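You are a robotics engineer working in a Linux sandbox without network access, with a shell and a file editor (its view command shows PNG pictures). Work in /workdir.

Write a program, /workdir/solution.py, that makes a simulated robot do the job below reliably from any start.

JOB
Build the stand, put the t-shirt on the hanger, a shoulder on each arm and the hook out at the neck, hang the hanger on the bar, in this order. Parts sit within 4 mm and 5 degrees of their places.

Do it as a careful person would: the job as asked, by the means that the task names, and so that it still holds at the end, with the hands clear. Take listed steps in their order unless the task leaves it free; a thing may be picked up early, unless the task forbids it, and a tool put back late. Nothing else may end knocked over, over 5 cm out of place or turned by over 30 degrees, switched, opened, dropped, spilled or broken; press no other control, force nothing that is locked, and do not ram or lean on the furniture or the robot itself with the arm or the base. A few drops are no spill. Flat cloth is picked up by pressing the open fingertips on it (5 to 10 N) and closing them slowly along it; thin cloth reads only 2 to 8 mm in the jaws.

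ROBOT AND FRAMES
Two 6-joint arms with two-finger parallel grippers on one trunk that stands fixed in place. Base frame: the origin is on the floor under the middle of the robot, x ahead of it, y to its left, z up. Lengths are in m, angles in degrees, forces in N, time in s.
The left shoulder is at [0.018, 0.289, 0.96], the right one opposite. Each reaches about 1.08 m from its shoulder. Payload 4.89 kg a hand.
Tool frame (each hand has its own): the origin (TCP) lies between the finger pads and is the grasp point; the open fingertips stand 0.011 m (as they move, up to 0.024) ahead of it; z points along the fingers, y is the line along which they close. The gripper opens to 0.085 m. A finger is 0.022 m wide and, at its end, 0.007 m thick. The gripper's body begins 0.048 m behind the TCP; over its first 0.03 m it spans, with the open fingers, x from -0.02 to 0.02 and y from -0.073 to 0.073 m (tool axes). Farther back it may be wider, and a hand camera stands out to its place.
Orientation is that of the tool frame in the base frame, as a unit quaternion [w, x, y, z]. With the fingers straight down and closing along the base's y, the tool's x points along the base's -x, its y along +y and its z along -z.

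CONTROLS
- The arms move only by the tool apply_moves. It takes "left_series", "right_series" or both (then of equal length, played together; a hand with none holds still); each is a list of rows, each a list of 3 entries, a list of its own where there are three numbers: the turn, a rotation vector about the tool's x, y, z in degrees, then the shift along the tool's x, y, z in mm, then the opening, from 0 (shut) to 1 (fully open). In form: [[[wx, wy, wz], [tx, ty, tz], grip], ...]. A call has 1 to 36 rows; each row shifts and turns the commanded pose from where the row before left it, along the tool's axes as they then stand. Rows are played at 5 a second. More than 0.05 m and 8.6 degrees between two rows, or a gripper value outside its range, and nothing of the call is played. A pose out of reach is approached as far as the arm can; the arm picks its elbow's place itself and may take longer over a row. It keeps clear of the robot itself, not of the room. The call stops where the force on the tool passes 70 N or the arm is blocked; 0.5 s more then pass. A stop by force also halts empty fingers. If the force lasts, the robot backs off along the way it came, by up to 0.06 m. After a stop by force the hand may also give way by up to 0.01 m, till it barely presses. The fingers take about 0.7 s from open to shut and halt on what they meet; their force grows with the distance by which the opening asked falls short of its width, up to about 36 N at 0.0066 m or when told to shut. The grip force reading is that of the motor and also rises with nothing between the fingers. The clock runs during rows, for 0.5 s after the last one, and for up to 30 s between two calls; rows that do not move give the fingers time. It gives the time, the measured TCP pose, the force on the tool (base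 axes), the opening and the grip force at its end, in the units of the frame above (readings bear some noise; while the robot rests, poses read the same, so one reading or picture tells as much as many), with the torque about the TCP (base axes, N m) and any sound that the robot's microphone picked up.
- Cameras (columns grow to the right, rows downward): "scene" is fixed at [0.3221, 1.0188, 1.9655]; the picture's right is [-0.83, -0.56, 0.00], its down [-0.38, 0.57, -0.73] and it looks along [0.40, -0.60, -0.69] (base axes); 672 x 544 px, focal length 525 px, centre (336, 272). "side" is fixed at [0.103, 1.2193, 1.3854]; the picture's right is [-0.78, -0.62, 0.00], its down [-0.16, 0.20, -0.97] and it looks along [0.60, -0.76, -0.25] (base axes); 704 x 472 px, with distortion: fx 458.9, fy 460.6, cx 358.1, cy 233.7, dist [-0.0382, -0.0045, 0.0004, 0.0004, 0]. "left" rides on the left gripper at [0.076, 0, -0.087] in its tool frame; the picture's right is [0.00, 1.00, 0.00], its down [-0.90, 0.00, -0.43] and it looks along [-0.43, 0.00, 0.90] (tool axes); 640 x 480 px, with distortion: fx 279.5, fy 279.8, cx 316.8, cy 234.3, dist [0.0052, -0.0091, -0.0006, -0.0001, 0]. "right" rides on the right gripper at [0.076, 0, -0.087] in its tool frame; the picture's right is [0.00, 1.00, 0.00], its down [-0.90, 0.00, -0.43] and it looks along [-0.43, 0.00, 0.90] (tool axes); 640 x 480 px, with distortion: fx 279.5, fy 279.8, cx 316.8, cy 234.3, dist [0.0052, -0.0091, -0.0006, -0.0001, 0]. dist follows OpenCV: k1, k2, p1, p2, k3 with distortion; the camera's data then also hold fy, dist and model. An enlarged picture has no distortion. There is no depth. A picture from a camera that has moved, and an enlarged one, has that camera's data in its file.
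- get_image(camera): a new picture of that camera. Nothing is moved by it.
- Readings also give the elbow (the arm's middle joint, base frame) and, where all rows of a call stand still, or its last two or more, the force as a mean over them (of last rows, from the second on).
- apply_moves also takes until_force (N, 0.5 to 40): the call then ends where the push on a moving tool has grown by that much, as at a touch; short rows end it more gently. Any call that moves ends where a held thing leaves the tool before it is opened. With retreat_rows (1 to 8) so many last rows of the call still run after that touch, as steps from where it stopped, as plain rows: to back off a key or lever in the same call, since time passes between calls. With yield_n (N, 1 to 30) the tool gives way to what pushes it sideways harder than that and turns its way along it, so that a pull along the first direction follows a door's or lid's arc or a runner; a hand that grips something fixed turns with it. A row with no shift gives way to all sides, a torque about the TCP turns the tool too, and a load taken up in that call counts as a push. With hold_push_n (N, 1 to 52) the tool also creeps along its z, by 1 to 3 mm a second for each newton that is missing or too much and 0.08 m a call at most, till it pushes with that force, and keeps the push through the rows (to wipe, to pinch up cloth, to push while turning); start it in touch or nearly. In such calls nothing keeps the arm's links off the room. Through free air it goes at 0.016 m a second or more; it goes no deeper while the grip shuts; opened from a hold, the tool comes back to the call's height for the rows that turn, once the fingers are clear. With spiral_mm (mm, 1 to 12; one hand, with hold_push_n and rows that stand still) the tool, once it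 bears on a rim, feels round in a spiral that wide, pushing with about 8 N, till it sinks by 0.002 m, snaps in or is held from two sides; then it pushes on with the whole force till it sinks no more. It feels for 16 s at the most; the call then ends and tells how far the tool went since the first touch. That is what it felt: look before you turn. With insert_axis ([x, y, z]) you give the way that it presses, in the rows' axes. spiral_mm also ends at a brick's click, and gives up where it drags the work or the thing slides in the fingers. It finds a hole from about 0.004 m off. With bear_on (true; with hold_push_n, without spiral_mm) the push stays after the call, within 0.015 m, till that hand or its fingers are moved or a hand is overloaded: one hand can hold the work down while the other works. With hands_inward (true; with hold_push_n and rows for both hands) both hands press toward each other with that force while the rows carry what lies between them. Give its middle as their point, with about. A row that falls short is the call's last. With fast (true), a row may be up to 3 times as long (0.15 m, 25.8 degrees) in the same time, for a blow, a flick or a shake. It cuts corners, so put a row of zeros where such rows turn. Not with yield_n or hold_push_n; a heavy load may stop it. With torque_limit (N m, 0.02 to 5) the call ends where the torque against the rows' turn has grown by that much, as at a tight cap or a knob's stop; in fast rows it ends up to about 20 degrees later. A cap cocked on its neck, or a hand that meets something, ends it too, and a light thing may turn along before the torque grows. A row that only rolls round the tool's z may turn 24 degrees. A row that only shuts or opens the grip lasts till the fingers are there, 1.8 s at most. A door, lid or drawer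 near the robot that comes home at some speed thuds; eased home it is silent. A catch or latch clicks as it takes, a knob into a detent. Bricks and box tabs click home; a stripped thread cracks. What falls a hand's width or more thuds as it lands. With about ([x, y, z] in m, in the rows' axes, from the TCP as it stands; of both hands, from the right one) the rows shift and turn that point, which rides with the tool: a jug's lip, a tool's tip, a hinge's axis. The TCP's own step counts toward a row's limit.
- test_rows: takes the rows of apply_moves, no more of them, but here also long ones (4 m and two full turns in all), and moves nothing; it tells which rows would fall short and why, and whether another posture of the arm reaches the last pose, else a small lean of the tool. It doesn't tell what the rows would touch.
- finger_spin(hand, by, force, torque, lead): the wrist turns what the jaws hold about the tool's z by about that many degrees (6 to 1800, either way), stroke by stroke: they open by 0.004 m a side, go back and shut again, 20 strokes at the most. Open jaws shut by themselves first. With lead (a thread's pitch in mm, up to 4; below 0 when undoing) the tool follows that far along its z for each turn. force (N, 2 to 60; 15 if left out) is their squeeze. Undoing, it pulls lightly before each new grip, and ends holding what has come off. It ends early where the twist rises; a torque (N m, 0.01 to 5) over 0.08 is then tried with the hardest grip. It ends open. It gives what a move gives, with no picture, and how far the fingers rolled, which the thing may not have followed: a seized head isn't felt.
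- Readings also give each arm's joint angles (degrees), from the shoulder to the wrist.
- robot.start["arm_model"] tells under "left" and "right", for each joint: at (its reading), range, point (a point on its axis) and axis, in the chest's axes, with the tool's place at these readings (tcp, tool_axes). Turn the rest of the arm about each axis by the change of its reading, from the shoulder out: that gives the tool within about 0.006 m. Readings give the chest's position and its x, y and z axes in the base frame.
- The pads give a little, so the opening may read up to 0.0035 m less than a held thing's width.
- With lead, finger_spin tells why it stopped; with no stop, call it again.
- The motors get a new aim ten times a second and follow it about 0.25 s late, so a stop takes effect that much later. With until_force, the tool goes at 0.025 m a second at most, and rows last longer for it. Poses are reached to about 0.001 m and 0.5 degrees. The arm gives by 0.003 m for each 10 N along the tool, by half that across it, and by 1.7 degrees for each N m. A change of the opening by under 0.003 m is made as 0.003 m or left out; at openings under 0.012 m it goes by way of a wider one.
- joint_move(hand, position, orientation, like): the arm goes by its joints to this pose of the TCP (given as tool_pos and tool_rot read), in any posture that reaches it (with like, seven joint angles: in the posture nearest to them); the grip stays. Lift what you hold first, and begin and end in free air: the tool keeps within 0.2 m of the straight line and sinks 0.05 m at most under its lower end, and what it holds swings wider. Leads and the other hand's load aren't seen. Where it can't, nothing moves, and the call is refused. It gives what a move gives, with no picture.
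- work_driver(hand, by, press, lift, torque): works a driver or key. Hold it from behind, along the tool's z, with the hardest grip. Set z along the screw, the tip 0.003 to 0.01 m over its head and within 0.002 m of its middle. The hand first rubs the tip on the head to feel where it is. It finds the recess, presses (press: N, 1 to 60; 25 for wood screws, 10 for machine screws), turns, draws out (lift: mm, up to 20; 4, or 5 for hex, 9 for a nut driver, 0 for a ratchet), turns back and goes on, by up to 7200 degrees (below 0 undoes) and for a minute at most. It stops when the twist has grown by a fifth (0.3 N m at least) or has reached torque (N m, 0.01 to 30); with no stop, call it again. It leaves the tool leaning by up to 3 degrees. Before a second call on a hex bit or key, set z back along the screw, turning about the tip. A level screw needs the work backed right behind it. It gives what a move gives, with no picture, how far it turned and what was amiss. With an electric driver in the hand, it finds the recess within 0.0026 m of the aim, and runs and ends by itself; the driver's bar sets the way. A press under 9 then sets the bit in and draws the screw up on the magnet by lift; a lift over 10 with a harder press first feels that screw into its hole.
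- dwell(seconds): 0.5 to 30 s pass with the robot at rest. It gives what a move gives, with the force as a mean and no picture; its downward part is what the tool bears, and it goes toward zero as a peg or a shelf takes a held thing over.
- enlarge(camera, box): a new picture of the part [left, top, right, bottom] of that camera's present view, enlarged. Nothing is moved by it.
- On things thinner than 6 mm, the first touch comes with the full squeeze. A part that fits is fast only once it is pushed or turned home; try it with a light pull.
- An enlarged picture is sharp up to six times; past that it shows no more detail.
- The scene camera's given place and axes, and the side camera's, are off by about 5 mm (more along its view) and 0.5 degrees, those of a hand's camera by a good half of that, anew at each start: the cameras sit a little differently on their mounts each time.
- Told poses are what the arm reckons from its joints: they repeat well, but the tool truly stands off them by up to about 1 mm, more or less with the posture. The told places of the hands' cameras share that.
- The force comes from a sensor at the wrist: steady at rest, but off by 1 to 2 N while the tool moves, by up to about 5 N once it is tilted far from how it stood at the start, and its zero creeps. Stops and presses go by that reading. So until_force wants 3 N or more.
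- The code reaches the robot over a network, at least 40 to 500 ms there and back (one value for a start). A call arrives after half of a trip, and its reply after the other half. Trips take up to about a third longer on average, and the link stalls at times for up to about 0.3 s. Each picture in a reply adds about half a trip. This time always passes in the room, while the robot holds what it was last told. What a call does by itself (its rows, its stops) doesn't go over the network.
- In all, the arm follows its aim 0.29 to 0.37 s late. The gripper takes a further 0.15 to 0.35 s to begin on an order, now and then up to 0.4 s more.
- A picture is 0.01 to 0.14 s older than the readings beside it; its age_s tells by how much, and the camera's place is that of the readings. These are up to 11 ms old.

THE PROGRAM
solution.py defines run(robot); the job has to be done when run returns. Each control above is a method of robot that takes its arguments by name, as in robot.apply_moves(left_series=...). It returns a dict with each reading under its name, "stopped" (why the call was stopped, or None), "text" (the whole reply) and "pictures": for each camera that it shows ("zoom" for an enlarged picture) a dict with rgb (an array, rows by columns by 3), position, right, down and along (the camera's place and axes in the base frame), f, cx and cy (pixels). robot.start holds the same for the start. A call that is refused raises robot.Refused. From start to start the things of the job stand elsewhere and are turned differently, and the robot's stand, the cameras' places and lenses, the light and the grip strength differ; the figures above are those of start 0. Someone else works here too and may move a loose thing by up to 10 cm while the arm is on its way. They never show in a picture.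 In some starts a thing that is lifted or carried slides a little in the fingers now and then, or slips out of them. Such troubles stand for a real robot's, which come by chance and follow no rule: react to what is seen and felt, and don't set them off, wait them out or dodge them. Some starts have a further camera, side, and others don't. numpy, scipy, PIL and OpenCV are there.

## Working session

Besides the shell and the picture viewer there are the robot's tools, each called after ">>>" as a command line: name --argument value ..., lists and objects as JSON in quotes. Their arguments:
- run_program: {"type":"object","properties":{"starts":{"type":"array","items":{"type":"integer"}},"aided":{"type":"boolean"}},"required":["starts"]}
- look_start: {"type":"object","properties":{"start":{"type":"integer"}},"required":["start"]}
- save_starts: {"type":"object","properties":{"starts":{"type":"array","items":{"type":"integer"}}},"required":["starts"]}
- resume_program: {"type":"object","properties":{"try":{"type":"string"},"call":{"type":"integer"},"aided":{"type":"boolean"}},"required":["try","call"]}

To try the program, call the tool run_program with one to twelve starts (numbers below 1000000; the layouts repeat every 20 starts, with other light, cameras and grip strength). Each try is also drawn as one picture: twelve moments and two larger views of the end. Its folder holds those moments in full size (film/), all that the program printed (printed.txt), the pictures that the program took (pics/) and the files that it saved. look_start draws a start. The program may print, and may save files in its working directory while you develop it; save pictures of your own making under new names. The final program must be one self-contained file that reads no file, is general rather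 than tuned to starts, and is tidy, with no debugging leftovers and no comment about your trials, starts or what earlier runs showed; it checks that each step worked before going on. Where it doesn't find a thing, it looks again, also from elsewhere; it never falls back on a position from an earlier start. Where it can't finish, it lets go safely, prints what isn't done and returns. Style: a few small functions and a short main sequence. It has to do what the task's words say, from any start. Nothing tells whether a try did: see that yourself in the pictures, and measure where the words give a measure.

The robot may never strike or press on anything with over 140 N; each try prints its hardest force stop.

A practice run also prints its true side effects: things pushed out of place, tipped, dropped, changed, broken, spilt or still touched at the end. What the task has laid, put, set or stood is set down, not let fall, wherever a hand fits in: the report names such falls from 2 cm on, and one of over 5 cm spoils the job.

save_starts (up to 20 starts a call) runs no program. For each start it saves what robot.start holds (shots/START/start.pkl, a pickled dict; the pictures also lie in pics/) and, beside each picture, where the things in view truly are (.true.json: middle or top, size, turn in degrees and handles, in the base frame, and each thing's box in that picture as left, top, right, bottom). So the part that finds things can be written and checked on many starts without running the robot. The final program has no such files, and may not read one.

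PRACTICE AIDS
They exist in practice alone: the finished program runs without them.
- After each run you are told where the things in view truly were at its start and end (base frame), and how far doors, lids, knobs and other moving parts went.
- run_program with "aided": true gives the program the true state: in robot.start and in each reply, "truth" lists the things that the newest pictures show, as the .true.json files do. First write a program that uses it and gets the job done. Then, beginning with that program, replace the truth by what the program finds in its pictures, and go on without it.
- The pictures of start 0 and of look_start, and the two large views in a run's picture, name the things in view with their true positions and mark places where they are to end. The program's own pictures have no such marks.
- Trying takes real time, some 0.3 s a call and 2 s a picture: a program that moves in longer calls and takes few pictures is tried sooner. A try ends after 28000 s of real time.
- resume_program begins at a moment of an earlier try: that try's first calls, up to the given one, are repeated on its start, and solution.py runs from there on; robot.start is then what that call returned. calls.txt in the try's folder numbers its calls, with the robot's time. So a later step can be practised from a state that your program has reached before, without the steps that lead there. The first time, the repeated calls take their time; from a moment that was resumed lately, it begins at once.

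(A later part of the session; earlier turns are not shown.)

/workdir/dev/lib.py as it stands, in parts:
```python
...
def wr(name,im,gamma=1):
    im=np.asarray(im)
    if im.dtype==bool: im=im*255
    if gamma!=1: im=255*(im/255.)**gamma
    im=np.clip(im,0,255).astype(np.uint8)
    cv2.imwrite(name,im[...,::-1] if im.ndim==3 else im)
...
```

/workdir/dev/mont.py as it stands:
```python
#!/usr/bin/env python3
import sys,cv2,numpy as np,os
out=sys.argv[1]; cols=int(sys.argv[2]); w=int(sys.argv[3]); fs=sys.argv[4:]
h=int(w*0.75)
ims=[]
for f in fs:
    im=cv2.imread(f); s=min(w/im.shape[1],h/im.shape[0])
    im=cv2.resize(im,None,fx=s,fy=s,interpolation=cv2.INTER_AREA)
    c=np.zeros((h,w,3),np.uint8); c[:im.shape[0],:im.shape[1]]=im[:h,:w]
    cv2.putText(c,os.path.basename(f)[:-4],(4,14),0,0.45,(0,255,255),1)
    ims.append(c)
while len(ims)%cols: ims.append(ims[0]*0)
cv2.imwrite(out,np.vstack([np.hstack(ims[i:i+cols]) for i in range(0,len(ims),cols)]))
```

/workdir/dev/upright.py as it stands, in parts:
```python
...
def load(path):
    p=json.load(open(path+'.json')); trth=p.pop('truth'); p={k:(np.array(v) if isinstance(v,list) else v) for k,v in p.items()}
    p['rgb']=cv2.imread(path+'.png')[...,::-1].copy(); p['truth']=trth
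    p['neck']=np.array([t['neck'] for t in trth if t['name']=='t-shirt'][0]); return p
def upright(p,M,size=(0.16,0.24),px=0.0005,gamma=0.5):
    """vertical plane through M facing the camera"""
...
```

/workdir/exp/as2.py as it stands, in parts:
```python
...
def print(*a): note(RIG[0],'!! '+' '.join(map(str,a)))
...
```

```bash
cd /workdir && for s in 1 2 5 10 11 12 13 16; do echo "== $s"; grep -v "^ *[0-9.]* {" runs/024_start$s/log.txt | cut -c1-150 | head -14; done; cat dev/g.sh; cat dev/upright.py | head -30
```

```text
== 1
[07:51:27 t=0.0] {'entry': 112, 'pinch_lean': 75, 'aside': 0.007, 'deep': 0.026, 'deeper': 0.03, 'over': 0.005, 'skew': 45, 'tilt': -30, 'flat': -165,
[07:51:31 t=1.1] cal 0.4,-1.2,-2.1 #1:0.73
[07:51:33 t=2.8] cal 2.3,0.3,2.3 #2:0.71
[07:52:10 t=35.1] sleeve err [-1,-5,-1] yaw 136 
[07:56:50 t=55.5] up gaps 0.002 0.0852 F [ 2.3  1.6 -0.3] neckR [21,2,144] 
[07:58:26 t=59.0] neck az -53 off [-6,2,6] 
[07:58:26 t=59.0] neck err [-2,1,-4] end [46,2,16] 
[07:59:24 t=61.5] b gaps 0.002 0.0231 F [1.7 1.1 1.3] neckR [3,7,58] 
[08:00:45 t=64.7] c gaps 0.002 0.0231 F [2.  2.  0.4] neckR [-55,3,3] 
[08:02:07 t=67.1] d gaps 0.002 0.0 F [2.2 1.3 1.1] neckR [-54,1,2] 
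[08:03:43 t=71.8] !! the right hand missed the collar 
[08:05:44 t=76.4] neck az -49 off [-5,8,4] 
[08:05:44 t=76.4] neck err [-10,0,-5] end [38,9,14] 
[08:06:40 t=78.9] b gaps 0.002 0.0227 F [1.2 0.1 1.2] neckR [10,8,58] 
== 2
[07:51:34 t=0.0] {'entry': 102, 'pinch_lean': 90, 'aside': 0.007, 'deep': 0.02, 'deeper': 0.035, 'over': 0.005, 'skew': 70, 'tilt': -35, 'flat': -165,
[07:51:37 t=1.0] cal 3.7,-0.3,2.1 #1:0.71
[07:51:39 t=2.5] cal 2.5,2.3,-6.8 #2:0.72
[07:52:18 t=34.6] sleeve err [-0,-8,-1] yaw 137 
[07:57:31 t=55.4] up gaps 0.002 0.0853 F [-1.8  0.4  2. ] neckR [6,20,182] 
[07:58:59 t=58.5] neck az -6 off [18,43,1] 
[07:58:59 t=58.5] neck err [35,16,128] end [79,38,107] 
[08:00:01 t=61.0] b gaps 0.002 0.0232 F [-3.7  0.5  2.5] neckR [-4,21,63] 
[08:01:36 t=64.0] c gaps 0.002 0.0232 F [-3.3  0.8  1.8] neckR [-76,50,3] 
[08:02:38 t=65.8] d gaps 0.002 0.0 F [-3.3  1.   1.9] neckR [-74,46,2] 
[08:04:12 t=69.8] !! the right hand missed the collar 
[08:06:05 t=74.1] neck az -17 off [11,33,-1] 
[08:06:05 t=74.1] neck Failed('the neck is not in sight') 
[08:07:04 t=76.5] b gaps 0.002 0.0227 F [-4.3  1.4  2.4] neckR [-1,13,52] 
== 5
[07:50:35 t=0.0] {'entry': 112, 'pinch_lean': 82, 'aside': 0.007, 'deep': 0.026, 'deeper': 0.035, 'over': 0.0, 'skew': 20, 'tilt': -30, 'flat': -165, 
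[07:50:37 t=1.2] cal -0.7,0.7,3.1 #1:0.73
[07:50:39 t=3.3] cal 0.4,-1.8,1.6 #2:0.70
[07:51:26 t=38.8] sleeve err [11,1,-1] yaw 131 
[07:57:46 t=60.1] up gaps 0.0027 0.0853 F [-0.1  1.   2.1] neckR [12,41,142] 
[07:59:41 t=64.2] neck az -47 off [-24,31,16] 
[07:59:41 t=64.2] neck Failed('the two views of the neck disagree') 
[08:00:56 t=67.0] b gaps 0.0027 0.0227 F [-0.9  1.2  2.2] neckR [-4,11,73] 
[08:02:42 t=70.6] c gaps 0.0027 0.0227 F [-1.4  2.   2.7] neckR [-68,31,18] 
[08:04:23 t=73.0] d gaps 0.0027 0.0 F [-1.3  1.6  2.8] neckR [-63,25,9] 
[08:06:38 t=78.3] !! the right hand missed the collar 
[08:09:03 t=83.5] neck az -39 off [-21,33,14] 
[08:09:03 t=83.5] neck Failed('the neck is not in sight') 
[08:10:17 t=86.3] b gaps 0.0027 0.0227 F [-0.5  0.9  2.7] neckR [-5,15,66] 
== 10
[07:50:35 t=0.0] {'entry': 112, 'pinch_lean': 90, 'aside': 0.007, 'deep': 0.026, 'deeper': 0.03, 'over': 0.005, 'skew': 20, 'tilt': -30, 'flat': -165,
[07:50:37 t=1.0] cal 3.0,1.2,-5.8 #1:0.74
[07:50:39 t=2.6] cal 0.2,-1.0,-1.9 #2:0.75
[07:51:23 t=37.5] sleeve err [-1,-6,-1] yaw 136 
[07:56:20 t=57.9] up gaps 0.002 0.0853 F [ 0.   1.  -5.8] neckR [23,1,139] 
[07:57:50 t=61.3] neck az -54 off [-4,-2,4] 
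[07:57:50 t=61.3] neck err [-5,3,-3] end [42,1,21] 
[07:59:07 t=64.5] b gaps 0.002 0.0228 F [ 0.7  1.3 -6.5] neckR [4,6,56] 
[08:00:36 t=67.8] c gaps 0.002 0.0228 F [ 0.6  1.4 -6. ] neckR [-42,-3,5] 
[08:01:53 t=69.9] d gaps 0.002 0.0015 F [ 1.1  1.4 -6.6] neckR [-42,-6,4] 
[08:06:10 t=79.6] hung gaps 0.0517 0.0015 F [-0.9  0.3  0.3] neckR [-18,24,29] 
[08:09:59 t=93.9] pick left hanger 1.00 err [-0,-0,1] y-96 t90 gap 0.0069 #3:0.73
[08:12:45 t=102.3] e gaps 0.0069 0.0015 F [-0.7  0.1  0.1] neckR [-17,24,29] hanger [-1,0,1] tilt 165/165 yaw 45.0 neckH [203,-10,-111] #4:0.25 #5:0.1
[08:13:35 t=106.4] f gaps 0.0069 0.0015 F [-0.8  0.7  0.4] neckR [-17,24,29] hanger [-2,-0,2] tilt 166/165 yaw 45.0 neckH [150,-10,-117] 
== 11
[07:51:06 t=0.0] {'entry': 102, 'pinch_lean': 90, 'aside': 0.007, 'deep': 0.026, 'deeper': 0.03, 'over': 0.015, 'skew': 60, 'tilt': -30, 'flat': -165,
[07:51:08 t=1.5] cal 2.4,3.3,0.5 #1:0.74
[07:51:11 t=3.1] cal 1.4,-1.6,1.9 #2:0.71
[07:51:56 t=35.3] sleeve err [12,-198,-1] yaw -129 
[07:56:42 t=54.6] up gaps 0.0018 0.0851 F [-2.3 -0.2 -0.1] neckR [20,9,160] 
[07:57:53 t=57.8] neck az -38 off [2,16,-1] 
[07:57:53 t=57.8] neck err [-25,-5,-21] end [20,16,-6] 
[07:58:50 t=60.4] b gaps 0.0018 0.0234 F [-3.  -0.4 -0.2] neckR [-0,10,54] 
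[08:00:03 t=63.6] c gaps 0.0018 0.0234 F [-3.4 -0.5 -0.1] neckR [-67,9,7] 
[08:01:07 t=65.5] d gaps 0.0018 0.0 F [-3.5 -0.3 -0.2] neckR [-67,9,7] 
[08:02:28 t=69.7] !! the right hand missed the collar 
[08:03:55 t=74.0] neck az -36 off [3,17,-1] 
[08:03:55 t=74.0] neck Failed('the neck is not in sight') 
[08:04:49 t=76.4] b gaps 0.0018 0.0227 F [-2.7 -0.4  0.2] neckR [-0,9,56] 
== 12
[07:51:06 t=0.0] {'entry': 122, 'pinch_lean': 75, 'aside': 0.007, 'deep': 0.026, 'deeper': 0.03, 'over': 0.012, 'skew': 45, 'tilt': -20, 'flat': -155,
[07:51:08 t=1.1] cal 0.4,-0.9,0.9 #1:0.73
[07:51:11 t=3.1] cal 1.2,2.6,1.7 #2:0.74
[07:51:56 t=37.4] sleeve err [23,-185,-1] yaw -129 
[07:56:53 t=58.2] up gaps 0.0016 0.0851 F [ 2.3 -3.1  0.5] neckR [27,11,151] 
[07:58:56 t=62.9] neck az -48 off [-5,9,-1] 
[07:58:56 t=62.9] neck err [-27,-2,-18] end [15,5,11] 
[07:59:47 t=65.5] b gaps 0.0016 0.0227 F [ 1.9 -4.2  1.6] neckR [-1,8,54] 
[08:01:21 t=69.0] c gaps 0.0016 0.0227 F [ 2.2 -4.1  2.1] neckR [-44,-2,-1] 
[08:02:42 t=71.4] d gaps 0.0016 0.0016 F [ 2.2 -4.1  1.9] neckR [-44,-6,-2] 
[08:06:44 t=81.1] hung gaps 0.0515 0.0016 F [ 0.4  1.7 -0.8] neckR [-21,20,33] 
[08:10:43 t=96.5] pick left hanger 1.00 err [2,1,1] y-88 t90 gap 0.0067 #3:0.76
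[08:15:28 t=111.0] e gaps 0.0067 0.0016 F [ 0.5  1.7 -0.4] neckR [-21,20,34] hanger [0,1,1] tilt 154/156 yaw 45.0 neckH [206,-9,-104] #4:0.25 #5:0.16
[08:16:20 t=115.9] f gaps 0.0067 0.0016 F [ 0.4  1.1 -1.3] neckR [-22,18,35] hanger [1,1,0] tilt 154/155 yaw 47.0 neckH [152,-9,-111] 
== 13
[07:50:35 t=0.0] {'entry': 112, 'pinch_lean': 90, 'aside': 0.007, 'deep': 0.026, 'deeper': 0.025, 'over': -0.005, 'skew': 45, 'tilt': -30, 'flat': -16
[07:50:37 t=1.4] cal 0.9,-1.2,3.1 #1:0.74
[07:50:39 t=2.5] cal 2.6,0.7,-0.2 #2:0.71
[07:51:13 t=31.6] sleeve err [266,59,-1] yaw 66 
[07:56:05 t=51.0] up gaps 0.002 0.0853 F [-1.6  0.   0.1] neckR [9,8,177] 
[07:56:54 t=53.6] neck az -18 off [18,30,2] 
[07:56:54 t=53.6] neck err [-6,-1,-3] end [36,7,28] 
[07:57:40 t=55.6] b gaps 0.002 0.0228 F [-2.3  0.4  0.1] neckR [6,9,57] 
[07:58:47 t=58.1] c gaps 0.002 0.0228 F [-2.   0.4 -0.2] neckR [-39,7,5] 
[07:59:23 t=59.5] d gaps 0.002 0.0 F [-2.1  0.2  0.2] neckR [-38,1,-1] 
[08:00:27 t=62.6] !! the right hand missed the collar 
[08:02:00 t=66.3] neck az -18 off [16,30,2] 
[08:02:00 t=66.3] neck Failed('the neck is not in sight') 
[08:02:42 t=68.3] b gaps 0.002 0.0228 F [-1.9 -0.1  0.1] neckR [1,8,54] 
== 16
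[07:51:06 t=0.0] {'entry': 112, 'pinch_lean': 75, 'aside': 0.007, 'deep': 0.026, 'deeper': 0.04, 'over': 0.005, 'skew': 45, 'tilt': -40, 'flat': -165,
[07:51:09 t=1.0] cal 2.6,-2.1,0.4 #1:0.72
[07:51:11 t=2.9] cal -2.1,2.1,1.9 #2:0.72
[07:51:57 t=36.2] sleeve err [9,-3,-1] yaw 132 
[07:58:36 t=56.8] up gaps 0.0035 0.0853 F [-0.4  0.  -0.5] neckR [-8,59,140] 
[08:00:39 t=60.4] neck az 6 off [-31,50,36] 
[08:00:39 t=60.4] neck Failed('the neck is not in sight') 
[08:02:07 t=62.9] b gaps 0.0035 0.0232 F [ 0.7 -2.2 -1.7] neckR [-7,16,69] 
[08:04:25 t=66.5] c gaps 0.0035 0.0232 F [ 0.3  0.  -2.1] neckR [-73,34,-11] 
[08:06:04 t=68.6] d gaps 0.0035 0.0 F [ 0.2 -0.5 -2.2] neckR [-70,29,-14] 
[08:08:16 t=73.2] !! the right hand missed the collar 
[08:10:58 t=77.8] neck az -40 off [-11,24,39] 
[08:10:58 t=77.8] neck Failed('the neck is not in sight') 
[08:12:17 t=80.3] b gaps 0.0035 0.0227 F [-0.2 -0.3 -2.4] neckR [-8,22,70] 
#!/bin/bash
# montage with gamma: g.sh cols width files -> /tmp/m1.png
python3 /workdir/dev/mont.py /tmp/m1.png "$@"
python3 -c "
import cv2,numpy as np
im=cv2.imread('/tmp/m1.png'); cv2.imwrite('/tmp/m1.png',(255*(im/255.)**0.6).astype(np.uint8))"
exec(open('/workdir/dev/lib.py').read())
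def load(path):
    p=json.load(open(path+'.json')); trth=p.pop('truth'); p={k:(np.array(v) if isinstance(v,list) else v) for k,v in p.items()}
    p['rgb']=cv2.imread(path+'.png')[...,::-1].copy(); p['truth']=trth
    p['neck']=np.array([t['neck'] for t in trth if t['name']=='t-shirt'][0]); return p
def upright(p,M,size=(0.16,0.24),px=0.0005,gamma=0.5):
    """vertical plane through M facing the camera"""
    d=unit((M-p['position'])*[1,1,0]); r=np.cross(d,Z)
    i,j=np.mgrid[:int(size[1]/px),:int(size[0]/px)]
    P=M+((j*px-size[0]/2)[...,None])*r+((size[1]/2-i*px)[...,None])*Z
    uv=project(p,P).astype(np.float32)
    im=(255*(cv2.remap(p['rgb'],uv[...,0],uv[...,1],cv2.INTER_CUBIC)/255.)**gamma).astype(np.uint8).copy()
    el=np.degrees(np.arcsin(unit(M-p['position'])[2]))
    cv2.putText(im,f'az {yaw_of(d):.0f} el {el:.0f}',(5,20),0,0.6,(255,255,0),1)
    cv2.circle(im,(im.shape[1]//2,im.shape[0]//2),3,(0,255,0),1)
    return im
```

```bash
cd /workdir && ls runs/024_start10 runs/024_start1 | tr '\n' ' ' | sed 's/[a-z0-9_]*\.json//g'; cat > /tmp/s2.py <<'E'
exec(open('/workdir/dev/upright.py').read())
import glob
rows=[]
for ss in ((1,10,12),(11,13,2)):
    row=[]
    for s in ss:
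        fs=sorted(glob.glob(f'runs/024_start{s}/neck*.json'))[:2]
        for f in fs:
            p=load(f[:-5]); im=upright(p,p['neck'],(0.16,0.26),0.00055); cv2.putText(im,str(s),(5,45),0,0.7,(0,255,255),2); row.append(im)
    rows.append(np.hstack(row))
wr('/tmp/m1.png',np.vstack(rows))
E
python3 /tmp/s2.py
```

```text
runs/024_start1:  1e_right.png  1e_scene.png  1f_right.png  1g_right.png  1g_scene.png  1h_right.png  1h_scene.png  b_right.png  c_right.png calls.txt  d_right.png  d_scene.png  e_right.png  e_scene.png  f_right.png film film.png first fit001.pkl fit002.pkl fit003.pkl fit004.pkl fit005.pkl fit006.pkl fit007.pkl  g_right.png  g_scene.png  h_right.png  h_scene.png  heap0.png  heap1.png  i_right.png  j_right.png  j_scene.png  k_right.png log.txt  mouth_right.png  neck59_0.png  neck59_1.png  neck76_0.png  neck76_1.png pics printed.txt solution.py  runs/024_start10:  1e_right.png  1e_scene.png  1f_right.png  1g_right.png  1g_scene.png  1h_right.png  1h_scene.png  b_right.png  c_right.png calls.txt  d_right.png  d_scene.png  e_right.png  e_scene.png  f_right.png film film.png first fit001.pkl fit002.pkl fit003.pkl fit004.pkl fit005.pkl fit006.pkl fit007.pkl  g_right.png  g_scene.png  h_right.png  h_scene.png  heap0.png  heap1.png log.txt  mouth_right.png  neck61_0.png  neck61_1.png pics printed.txt solution.py 
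```

View /tmp/m1.png

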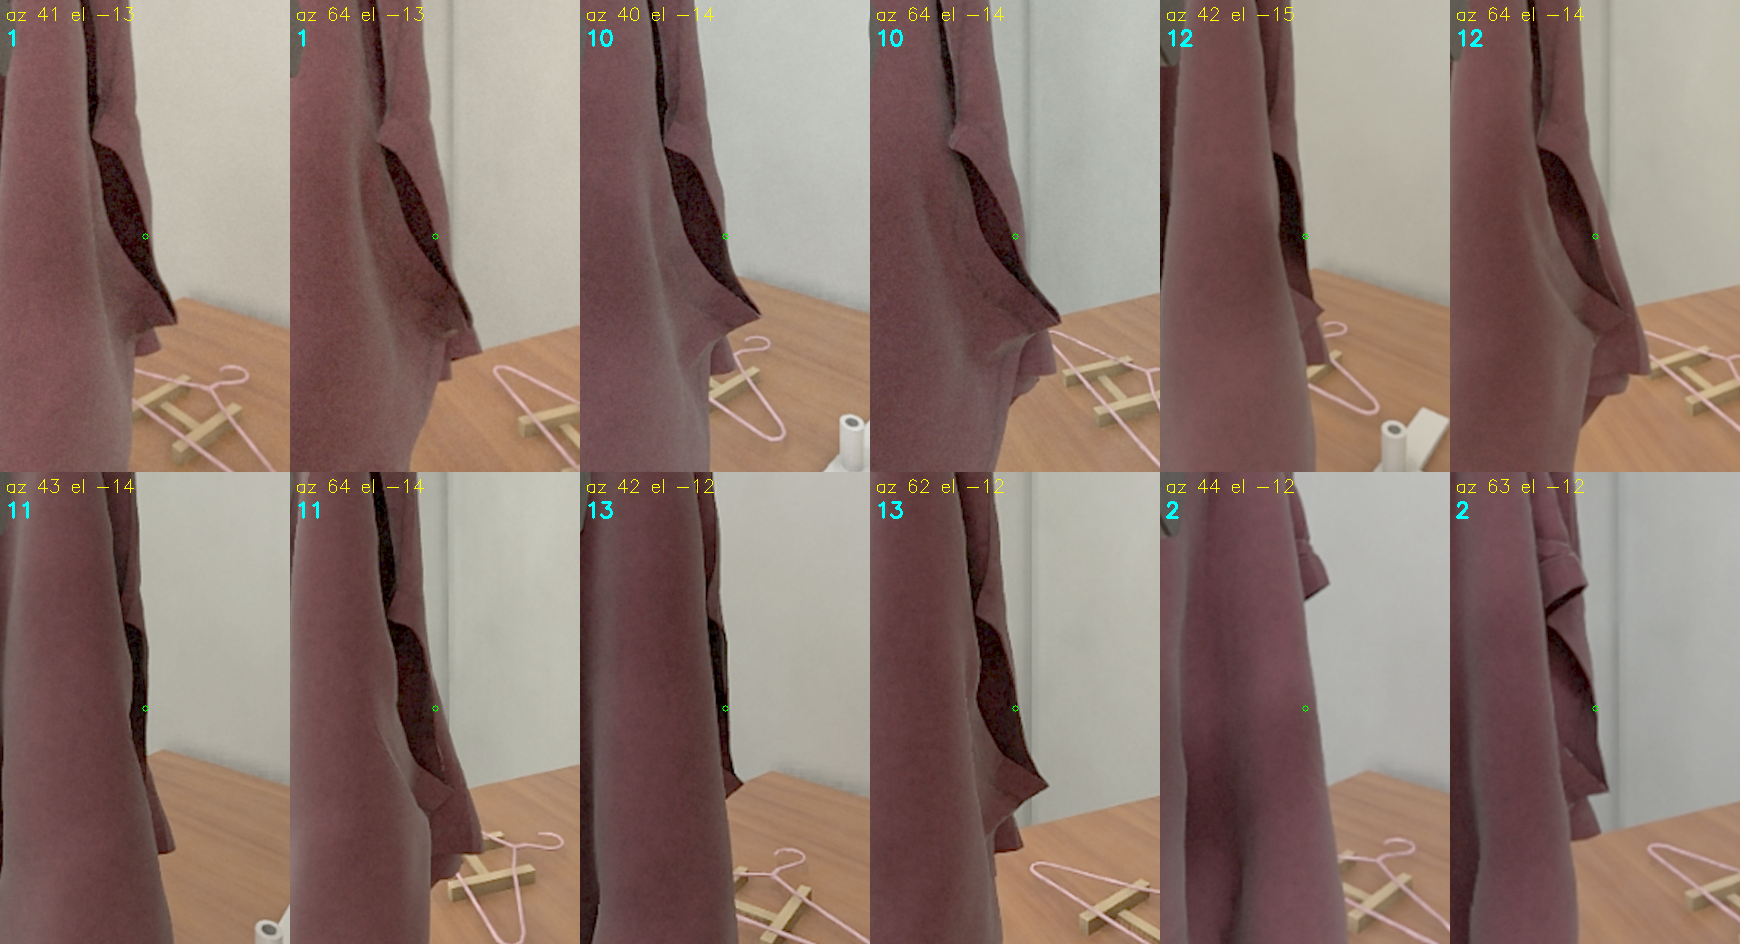

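```bash
cd /workdir && dev/g.sh 4 440 $(for s in 1 10 12 11 13 5; do echo runs/024_start$s/b_right.png runs/024_start$s/c_right.png; done); for s in 1 11 13 5; do grep -E " [bcd] gaps" runs/024_start$s/log.txt | tail -3 | cut -c1-100; done
```

```text
[08:06:40 t=78.9] b gaps 0.002 0.0227 F [1.2 0.1 1.2] neckR [10,8,58] 
[08:08:04 t=82.1] c gaps 0.002 0.0227 F [2.  1.4 1.5] neckR [-38,-3,-8] 
[08:09:16 t=84.3] d gaps 0.002 0.0016 F [2.3 1.1 1.2] neckR [-39,-6,-8] 
[08:04:49 t=76.4] b gaps 0.0018 0.0227 F [-2.7 -0.4  0.2] neckR [-0,9,56] 
[08:06:05 t=79.5] c gaps 0.0018 0.0227 F [-3.4  0.   0. ] neckR [-67,10,8] 
[08:06:57 t=81.3] d gaps 0.0018 0.0 F [-3.5 -0.1  0. ] neckR [-67,9,6] 
[08:02:42 t=68.3] b gaps 0.002 0.0228 F [-1.9 -0.1  0.1] neckR [1,8,54] 
[08:03:48 t=70.8] c gaps 0.002 0.0228 F [-1.7  0.5 -0.1] neckR [-46,10,3] 
[08:04:43 t=72.5] d gaps 0.002 0.0 F [-2.2  0.4 -0.4] neckR [-45,7,0] 
[08:10:17 t=86.3] b gaps 0.0027 0.0227 F [-0.5  0.9  2.7] neckR [-5,15,66] 
[08:11:49 t=89.7] c gaps 0.0027 0.0227 F [-1.3  1.2  2.8] neckR [-69,28,18] 
[08:13:13 t=92.2] d gaps 0.0027 0.0 F [-1.1  1.3  2.5] neckR [-65,22,6] 
```

View /tmp/m1.png

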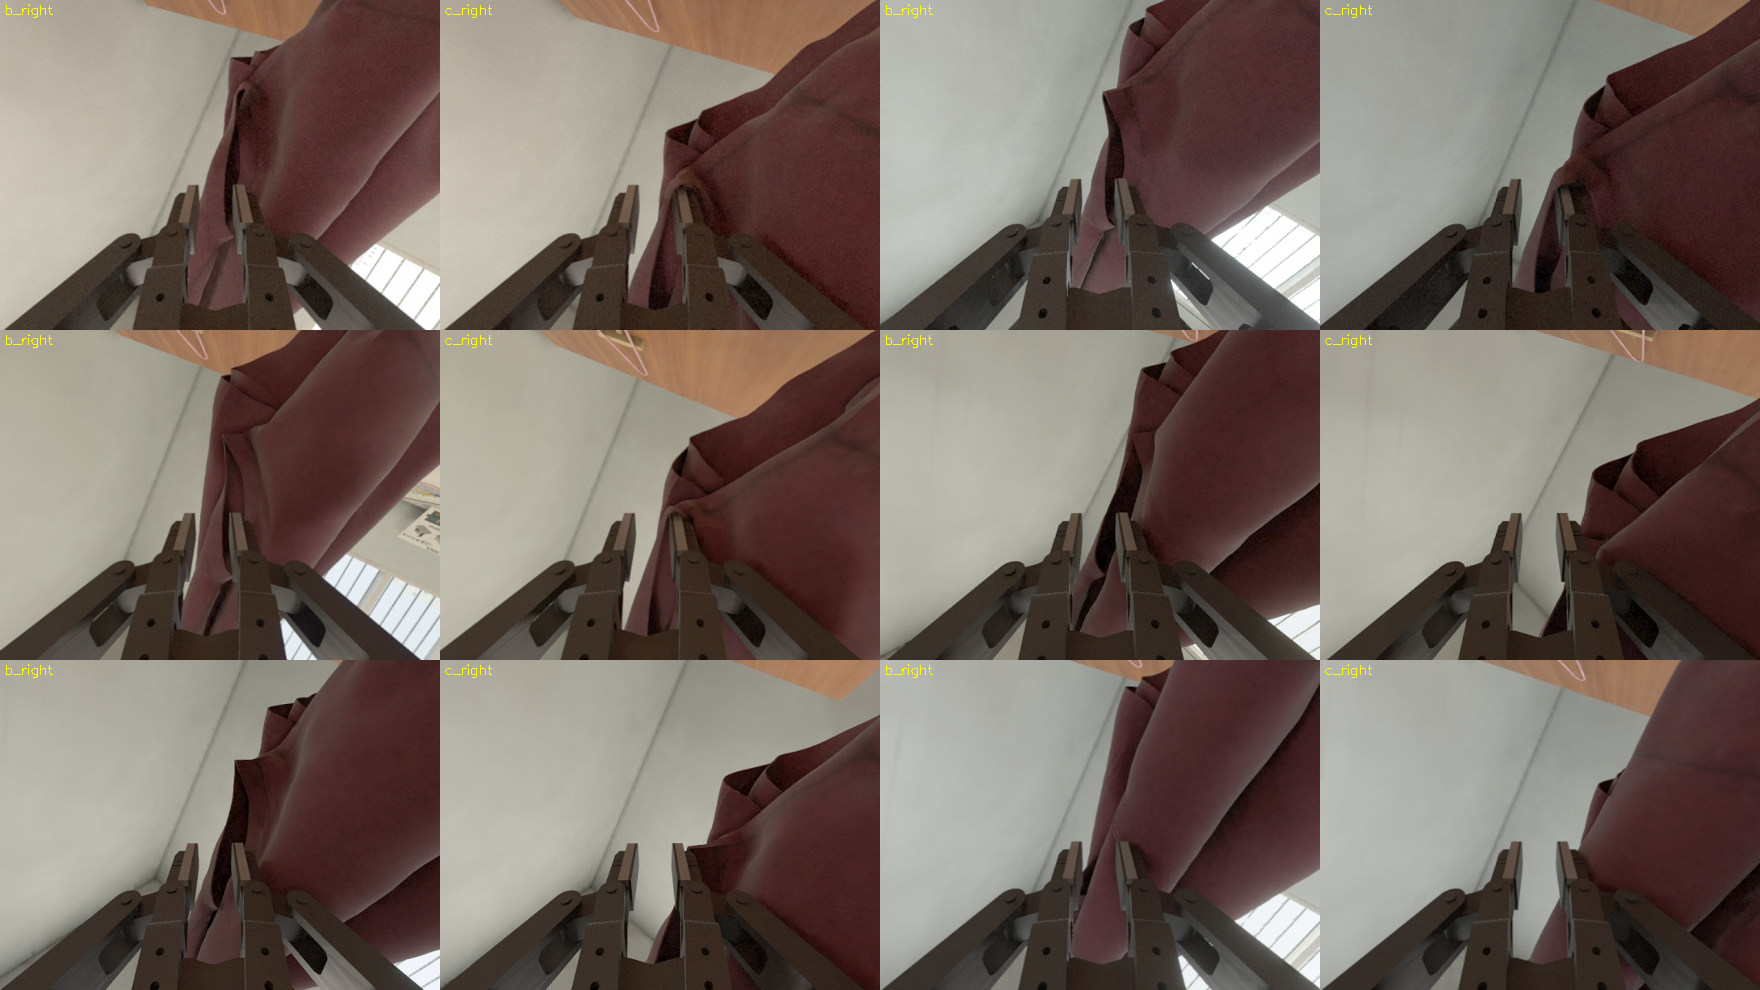

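```bash
cd /workdir
dev/g.sh 4 440 $(for s in 1 10 12; do echo runs/024_start$s/1e_right.png runs/024_start$s/1f_right.png runs/024_start$s/1e_scene.png runs/024_start$s/1g_scene.png; done)
```

```text
(no output)
```

View /tmp/m1.png

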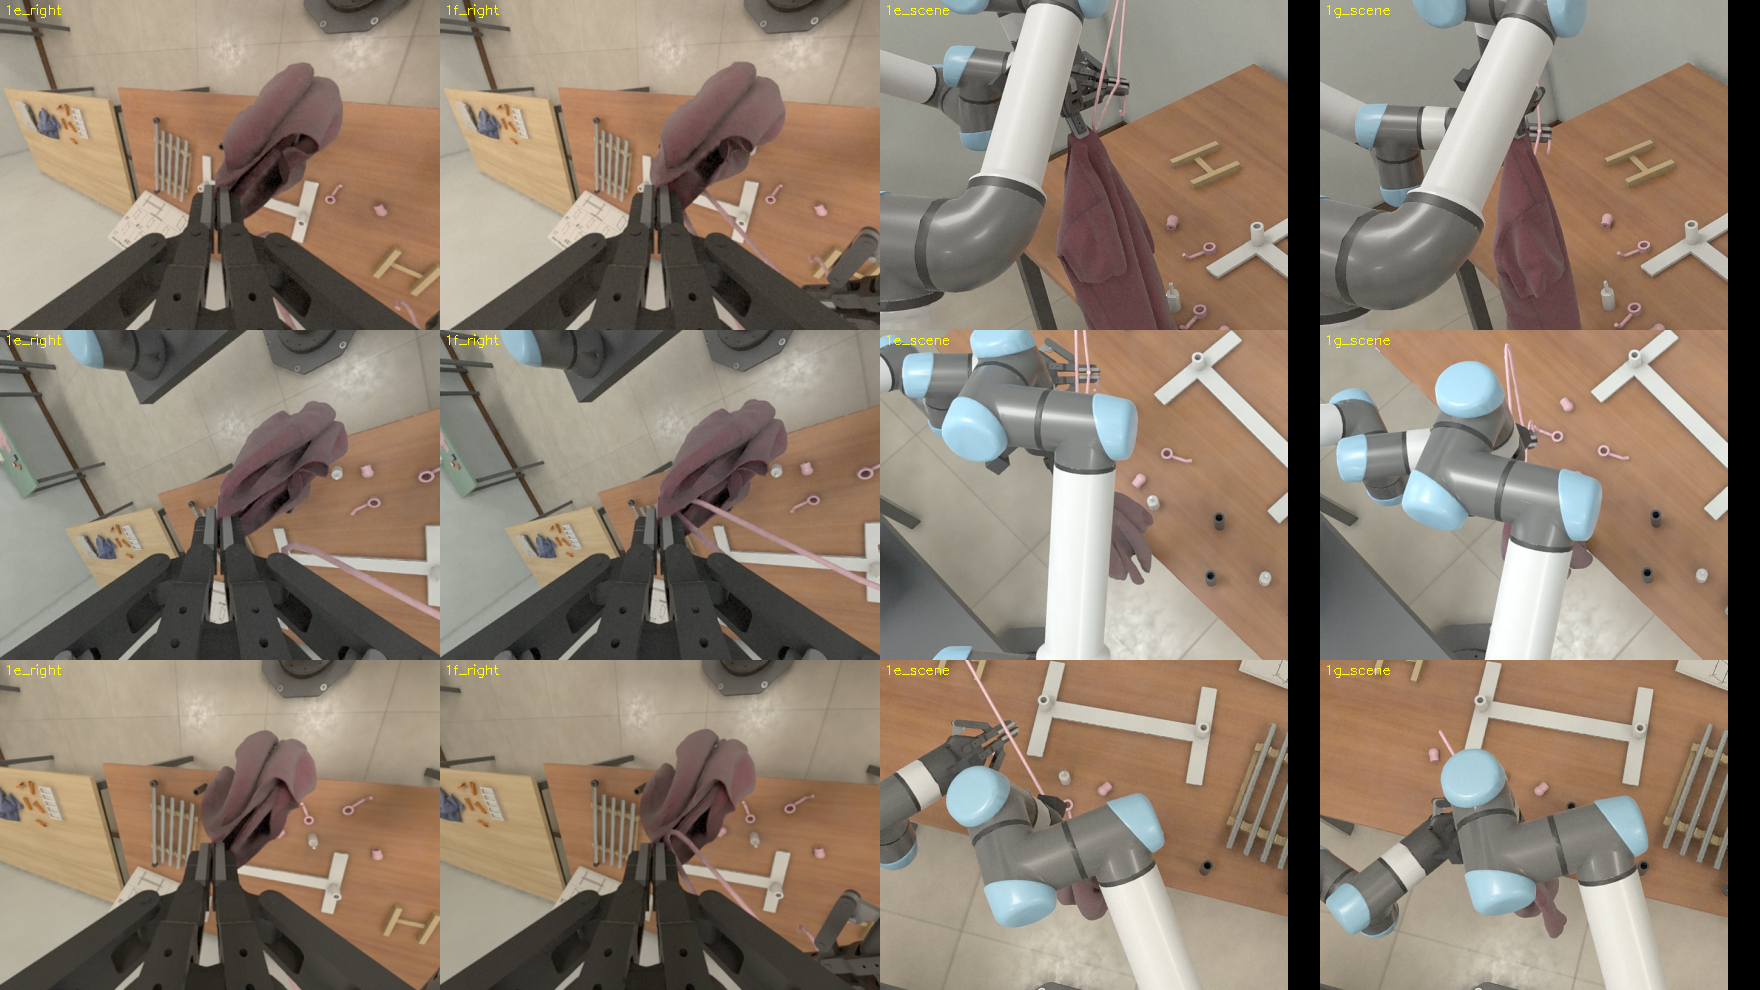

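```bash
cd /workdir && cat > /tmp/s3.py <<'E'
import cv2,numpy as np
rows=[]
for s in (1,10,12):
    row=[]
    for n in ('1e','1f','e','f'):
        im=cv2.imread(f'runs/024_start{s}/{n}_right.png')[90:350,270:530]
        im=cv2.resize((255*(im/255.)**0.5).astype(np.uint8),(440,440),interpolation=cv2.INTER_CUBIC); cv2.putText(im,f'{s} {n}',(5,20),0,0.7,(0,255,255),2); row.append(im)
    rows.append(np.hstack(row))
cv2.imwrite('/tmp/m1.png',np.vstack(rows))
E
python3 /tmp/s3.py; for s in 1 10 12; do grep -E " [e-k] gaps" runs/024_start$s/log.txt | sed 's/hanger.*neckH/nH/; s/#.*//' | cut -c10-120; done
```

```text
 t=113.8] e gaps 0.0064 0.0016 F [-1.1  0.6  0.2] neckR [-22,21,26] nH [199,-3,-109] 
 t=118.2] f gaps 0.0064 0.0016 F [-1.4  0.8  0.4] neckR [-9,23,25] nH [153,7,-120] 
 t=121.1] g gaps 0.0064 0.0016 F [ 0.2 -1.  -0.3] neckR [-6,15,29] nH [45,7,-127] 
 t=126.6] h gaps 0.0064 0.0016 F [ 0.7  0.6 -0.3] neckR [-10,15,32] nH [-120,13,-184] 
 t=137.6] e gaps 0.0064 0.0016 F [-0.8  0.2  2.7] neckR [-24,23,25] nH [204,-15,-106] 
 t=142.2] f gaps 0.0064 0.0016 F [-1.3  0.2  2.2] neckR [-23,24,25] nH [151,-13,-116] 
 t=145.7] g gaps 0.0064 0.0016 F [ 0.5  0.9 -0.1] neckR [-29,1,34] nH [45,-17,-114] 
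 t=151.2] h gaps 0.0104 0.0016 F [13.9 11.7 -3.7] neckR [-46,-4,30] nH [-93,-11,-146] 
 t=155.7] i gaps 0.0048 0.0016 F [ 7.7  7.  -3.5] neckR [-51,-5,31] nH [-102,-7,-149] 
 t=159.3] j gaps 0.0088 0.0016 F [11.4  9.3 -8. ] neckR [-54,-3,29] nH [-144,-6,-102] 
 t=162.3] k gaps 0.0179 0.0016 F [  7.9   7.9 -10. ] neckR [-55,-3,32] nH [-173,-5,-44] 
 t=102.3] e gaps 0.0069 0.0015 F [-0.7  0.1  0.1] neckR [-17,24,29] nH [203,-10,-111] 
 t=106.4] f gaps 0.0069 0.0015 F [-0.8  0.7  0.4] neckR [-17,24,29] nH [150,-10,-117] 
 t=109.7] g gaps 0.0069 0.0015 F [-0.1 -0.1  0. ] neckR [-26,9,38] nH [41,-8,-111] 
 t=115.0] h gaps 0.0048 0.0015 F [ 5.2  4.3 -2.8] neckR [-47,-5,32] nH [-96,-10,-150] 
 t=126.8] e gaps 0.0043 0.0015 F [-1.7  1.  -1. ] neckR [-25,21,32] nH [199,-9,-109] 
 t=131.1] f gaps 0.0043 0.0015 F [-1.9  0.9 -1. ] neckR [-27,20,32] nH [143,-6,-114] 
 t=133.9] g gaps 0.0043 0.0015 F [-0.6  0.4 -0.1] neckR [-27,-5,42] nH [48,-21,-113] 
 t=140.2] h gaps 0.0043 0.0015 F [ 0.2 -0.4 -1.3] neckR [-20,-9,42] nH [-105,-11,-180] 
 t=111.0] e gaps 0.0067 0.0016 F [ 0.5  1.7 -0.4] neckR [-21,20,34] nH [206,-9,-104] 
 t=115.9] f gaps 0.0067 0.0016 F [ 0.4  1.1 -1.3] neckR [-22,18,35] nH [152,-9,-111] 
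 t=118.7] g gaps 0.0067 0.0016 F [ 0.1  0.8 -0.9] neckR [-27,11,38] nH [40,-8,-110] 
 t=124.6] h gaps 0.0048 0.0016 F [ 6.4  4.6 -2.1] neckR [-51,-5,33] nH [-95,-9,-150] 
 t=136.5] e gaps 0.0045 0.0016 F [ 0.6  2.7 -1.4] neckR [-14,5,37] nH [227,-17,-119] 
 t=141.4] f gaps 0.0045 0.0016 F [ 0.8  2.6 -2. ] neckR [-14,5,38] nH [176,-16,-124] 
 t=145.0] g gaps 0.0045 0.0016 F [-0.4  1.2 -0.5] neckR [-18,-8,40] nH [60,-19,-119] 
 t=150.9] h gaps 0.0045 0.0016 F [ 0.  -0.3 -0.9] neckR [-8,-8,41] nH [-114,-11,-191] 
```

View /tmp/m1.png

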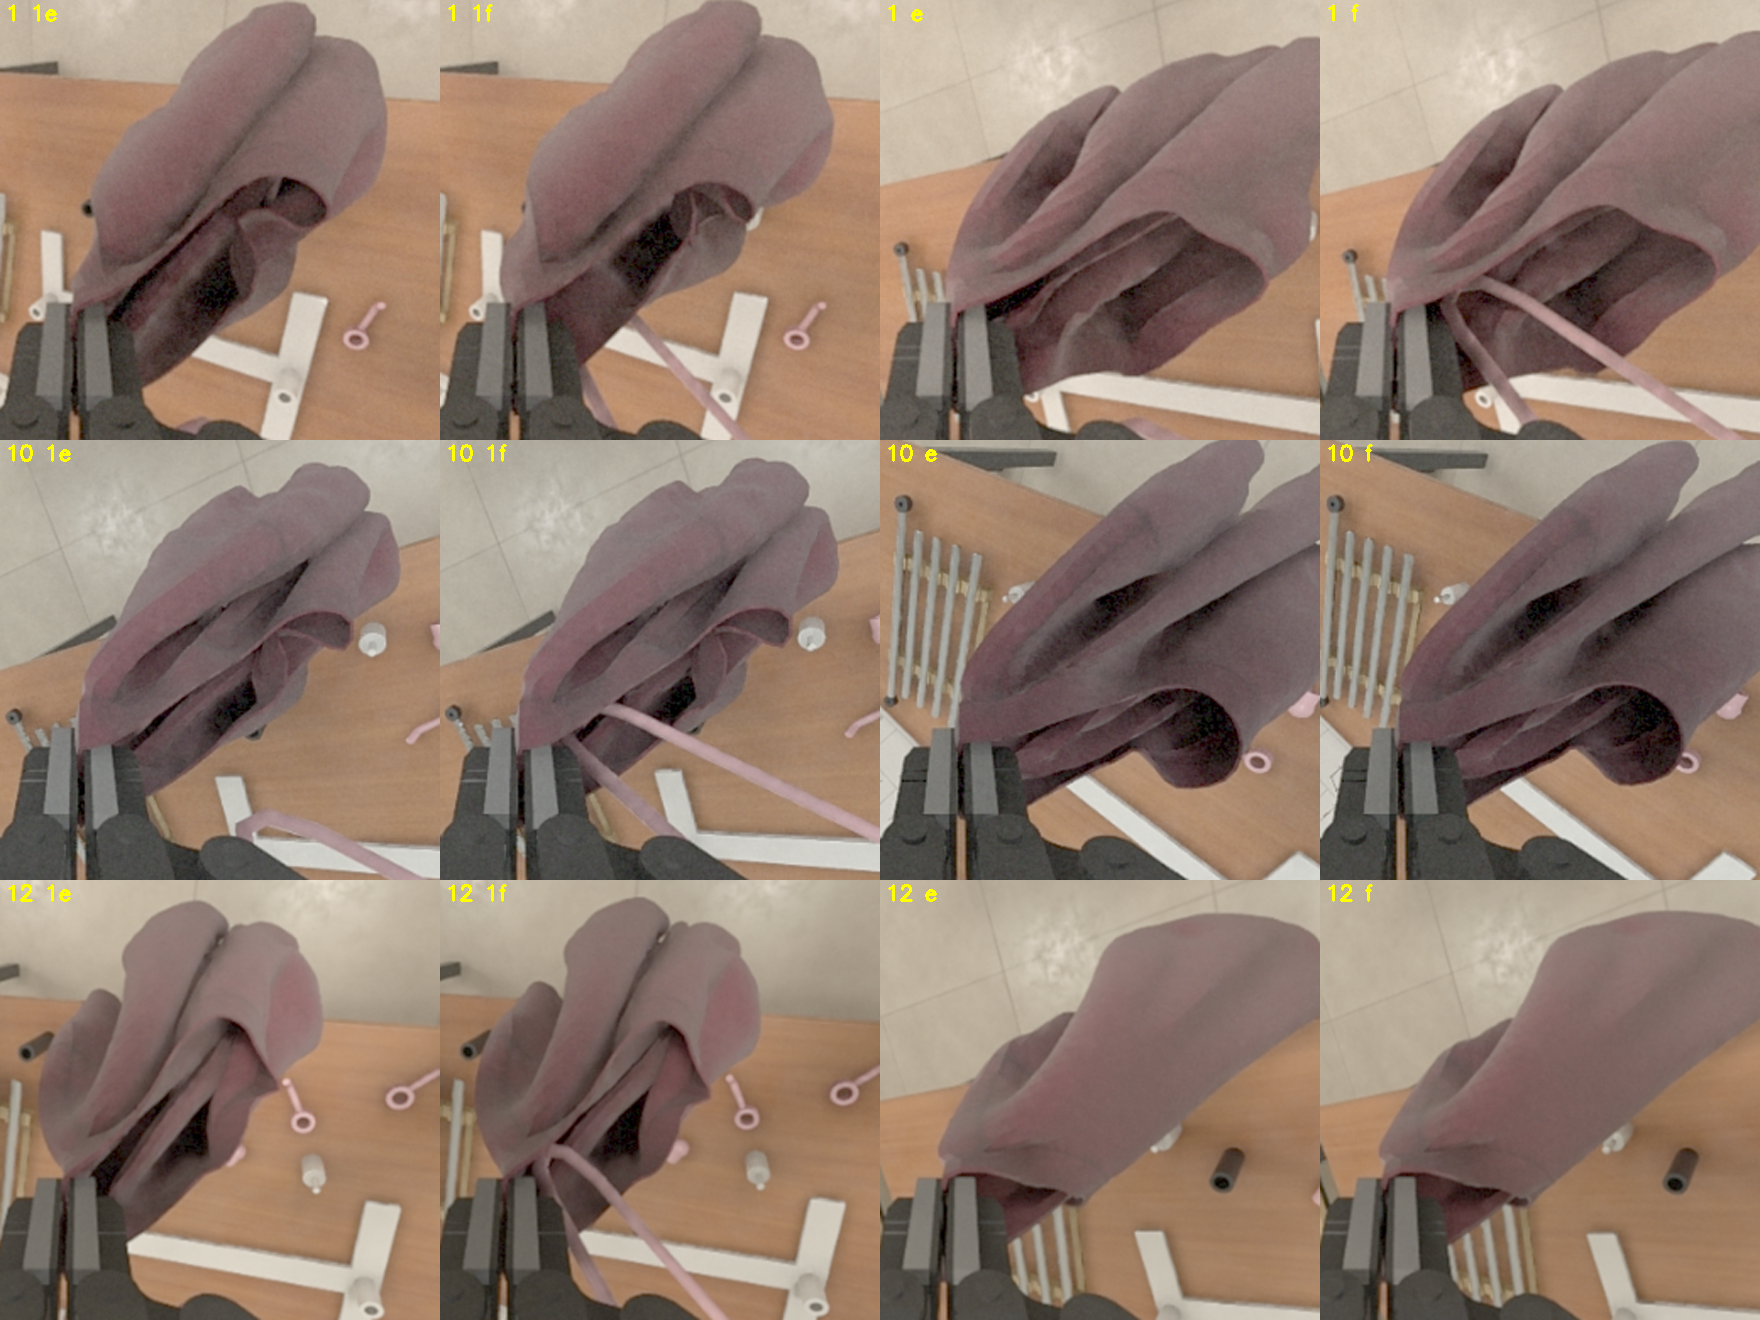

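```bash
cd /workdir && ls -d runs/022_* runs/021_* runs/023_* 2>/dev/null | tr '\n' ' '; ls runs/022_start1 | grep png | tr '\n' ' '; echo; cat src/d_plan.py | sed -n 1,75p; cat dev/clear.py; python3 - <<'E'
import json
p=json.load(open('/workdir/runs/024_start10/mouth_right.json'))
print([t for t in p['truth'] if t['name']=='t-shirt'])
E
```

```text
runs/021_start1 runs/021_start10 runs/021_start11 runs/021_start12 runs/021_start13 runs/021_start16 runs/021_start18 runs/021_start20 runs/021_start24 runs/021_start26 runs/021_start5 runs/021_start59 runs/022_start1 runs/022_start10 runs/022_start11 runs/022_start12 runs/022_start13 runs/022_start16 runs/022_start20 runs/022_start24 runs/022_start26 runs/022_start5 a0_right.png a1_right.png b0_right.png b1_right.png c0_left.png c0_scene.png c1_left.png c1_scene.png d0_left.png d0_scene.png d1_left.png d1_scene.png e0_right.png e0_scene.png e1_right.png e1_scene.png f0_right.png f0_scene.png f1_right.png f1_scene.png film.png g0_right.png g0_scene.png g0_side.png g1_right.png g1_scene.png g1_side.png 


# ---------------------------------------------------------------- keeping clear

TABLE = 0.72
ARM_BALLS = ((0, 1, 7, 0.06), (1, 2, 2, 0.065), (2, 3, 8, 0.045), (3, 4, 3, 0.078), (4, 5, 3, 0.055))
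HAND_BALLS = np.array([[0, 0, -0.19, 0.045], [0, 0, -0.145, 0.045], [0, 0, -0.105, 0.04], [0.081, 0, -0.098, 0.033],
                       [0.05, 0, -0.125, 0.03], [0, 0, -0.068, 0.022], [0, 0.036, -0.07, 0.024], [0, -0.036, -0.07, 0.024],
                       [0, 0.058, -0.068, 0.016], [0, -0.058, -0.068, 0.016], [-0.034, 0, -0.098, 0.027]])
TRUNK = np.array([[0, y, z, 0.17] for y in (-0.2, 0, 0.2) for z in (0.75, 0.9)])
NOTHING = np.zeros((0, 4))


def chain(a, b, radius, count=None):
    """Balls (x, y, z, radius) along a line."""
    count = count or int(np.linalg.norm(np.subtract(b, a)) / 0.015) + 2
    return np.column_stack([np.linspace(a, b, count), np.full(count, radius)])


def carried(T, balls):
    return np.column_stack([balls[:, :3] @ T[:3, :3].T + T[:3, 3], balls[:, 3]])


def finger_balls(gap):
    return np.array([[0, s * (gap / 2 + y), z, r] for s in (1, -1)
                     for y, z, r in ((0.003, 0.008, 0.011), (0.005, -0.012, 0.012), (0.015, -0.038, 0.016))])


def arm_balls(hand, q, gap, load):
    T, p = links(hand, q)
    own = carried(T, np.vstack([HAND_BALLS, finger_balls(gap), load]))
    return np.vstack([chain(p[a], p[b], r, n) for a, b, n, r in ARM_BALLS] + [own])


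def distances(balls, others):
    """For each ball, the free distance to the nearest of the others."""
    if not len(others):
        return np.ones(len(balls))
    return (cdist(balls[:, :3], others[:, :3]) - others[:, 3]).min(1) - balls[:, 3]


def load_of(rig, hand):
    return rig.held[hand].balls() if rig.held[hand] else NOTHING


def outward(hand, point):
    """The heading from a shoulder to a point."""
    return yaw_of(point - SHOULDER * [1, SIDE[hand], 1])


class Room:
    """What one arm has to keep clear of: the table, the things on it and the other arm."""

    def __init__(self, rig, hand, gap=None, load=None, beside=None, without=()):
        other = OTHER[hand]
        self.hand = hand
        self.gap = rig.gap(hand) if gap is None else gap
        self.load = load_of(rig, hand) if load is None else load
        self.things = np.vstack([NOTHING] + [balls for name, balls in rig.fixed.items() if name not in without]
                                + [part.balls() for part in rig.loose if part not in without])
        self.arm = arm_balls(other, rig.joints(other), rig.gap(other), load_of(rig, other)) if beside is None else beside

    def clearances(self, q):
        balls = arm_balls(self.hand, q, self.gap, self.load)
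        return np.array([balls[:, 2] - balls[:, 3] - TABLE, distances(balls, self.things), distances(balls, self.arm),
                         np.r_[np.ones(12), distances(balls[12:], TRUNK)]])

    def ease(self, *poses):
        """1 where all poses are reached with room to spare, below 0 where one is not reached or collides."""
        worst = 1.0
        for T in poses:
            q = joints_for(self.hand, T)
            worst = min(worst, slack(q) / 15)
            if worst < 0:
                break
exec(open('/workdir/dev/lib.py').read())
BOX=[(0.011,0.008,-0.0135,0.024),(0.011,0.0165,-0.0135,0.016),(0.014,0.0165,-0.045,-0.0135),(0.02,0.03,-0.08,-0.045)]+[(0.008,0.026+0.035*s,-0.075,-0.021-0.037*s) for s in np.linspace(0,1,6)]
W=np.vstack([np.linspace(a,b,int(np.linalg.norm(b-a)/0.002)+2) for a,b,r in SOLIDS['hanger']])
def clear(H,T):
    p=placed(np.linalg.inv(T)@H,W)
    d=[np.linalg.norm(np.maximum(np.c_[abs(p[:,0])-x,abs(p[:,1])-y,np.maximum(a-p[:,2],p[:,2]-b)],0),axis=1).min() for x,y,a,b in BOX]
    return min(d[:2])-0.0025,min(d[2:])-0.0025,distances(np.c_[p,np.full(len(p),0.0025)],HAND_BALLS[[0,1,2,3,4,10]]).min()
class R: held={}
if __name__=='__main__':
  for skew in (0,45,65):
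    PAR['skew']=skew; r=PAR['radius']
    way=[before_nose(20,0.13),before_nose(25,0.06)]+sum(thread_way(),[])+[(-0.15, -0.147, -60, collar_hand(15))]+[round_stem(a,-28-a/2,r) for a in range(41,4,-4)]+[(-0.2, -0.025, -32, collar_hand(-15)), (-0.14, -0.015, -35, collar_hand(-12)), (-0.07, -0.012, -35, collar_hand(-5)),(-0.07, -0.015, 0, collar_hand(30))]
    if skew!=45: way=way[:8]
    for a,b in zip(way,way[1:]):
        out=[]
        for lean in (8,30):
            al=turn(X,-lean)@-Y; G=aim(-0.006*al,al,-Z); R.held['left']=Part('hanger',np.linalg.inv(G))
            A,B=hanger_hand(R,*a[:3]),hanger_hand(R,*b[:3]); ql,qr=joints_for('left',B),joints_for('right',b[3])
            out.append((round(slack(ql)),round(1000*distances(arm_balls('left',ql,0.006,NOTHING),arm_balls('right',qr,0.002,NOTHING)).min())))
        cs=[(np.min([clear(blend(A,B,s)@np.linalg.inv(G)@frame(0*Z,turn(Y,yl)),blend(a[3],b[3],s)) for s in np.linspace(0,1,6)],0)*1000).round().astype(int).tolist() for yl in ((0,4,12) if b[0]<-0.1 else (0,))]
        print(np.round(b[:3],3),cs,out,round(slack(qr)))
    print()
[{'name': 't-shirt', 'centre': [0.471, -0.036, 0.952], 'corners': [[0.502, 0.033, 0.986], [0.413, 0.007, 0.987], [0.426, -0.108, 0.966], [0.561, -0.069, 0.923]], 'top_z': 1.255, 'own_corners': [[0.498, -0.083, 0.671], [0.449, -0.064, 0.698], [0.434, 0.03, 1.0], [0.557, -0.055, 0.92]], 'lies_open': 0.08, 'neck': [0.493, -0.032, 1.225]}]
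```

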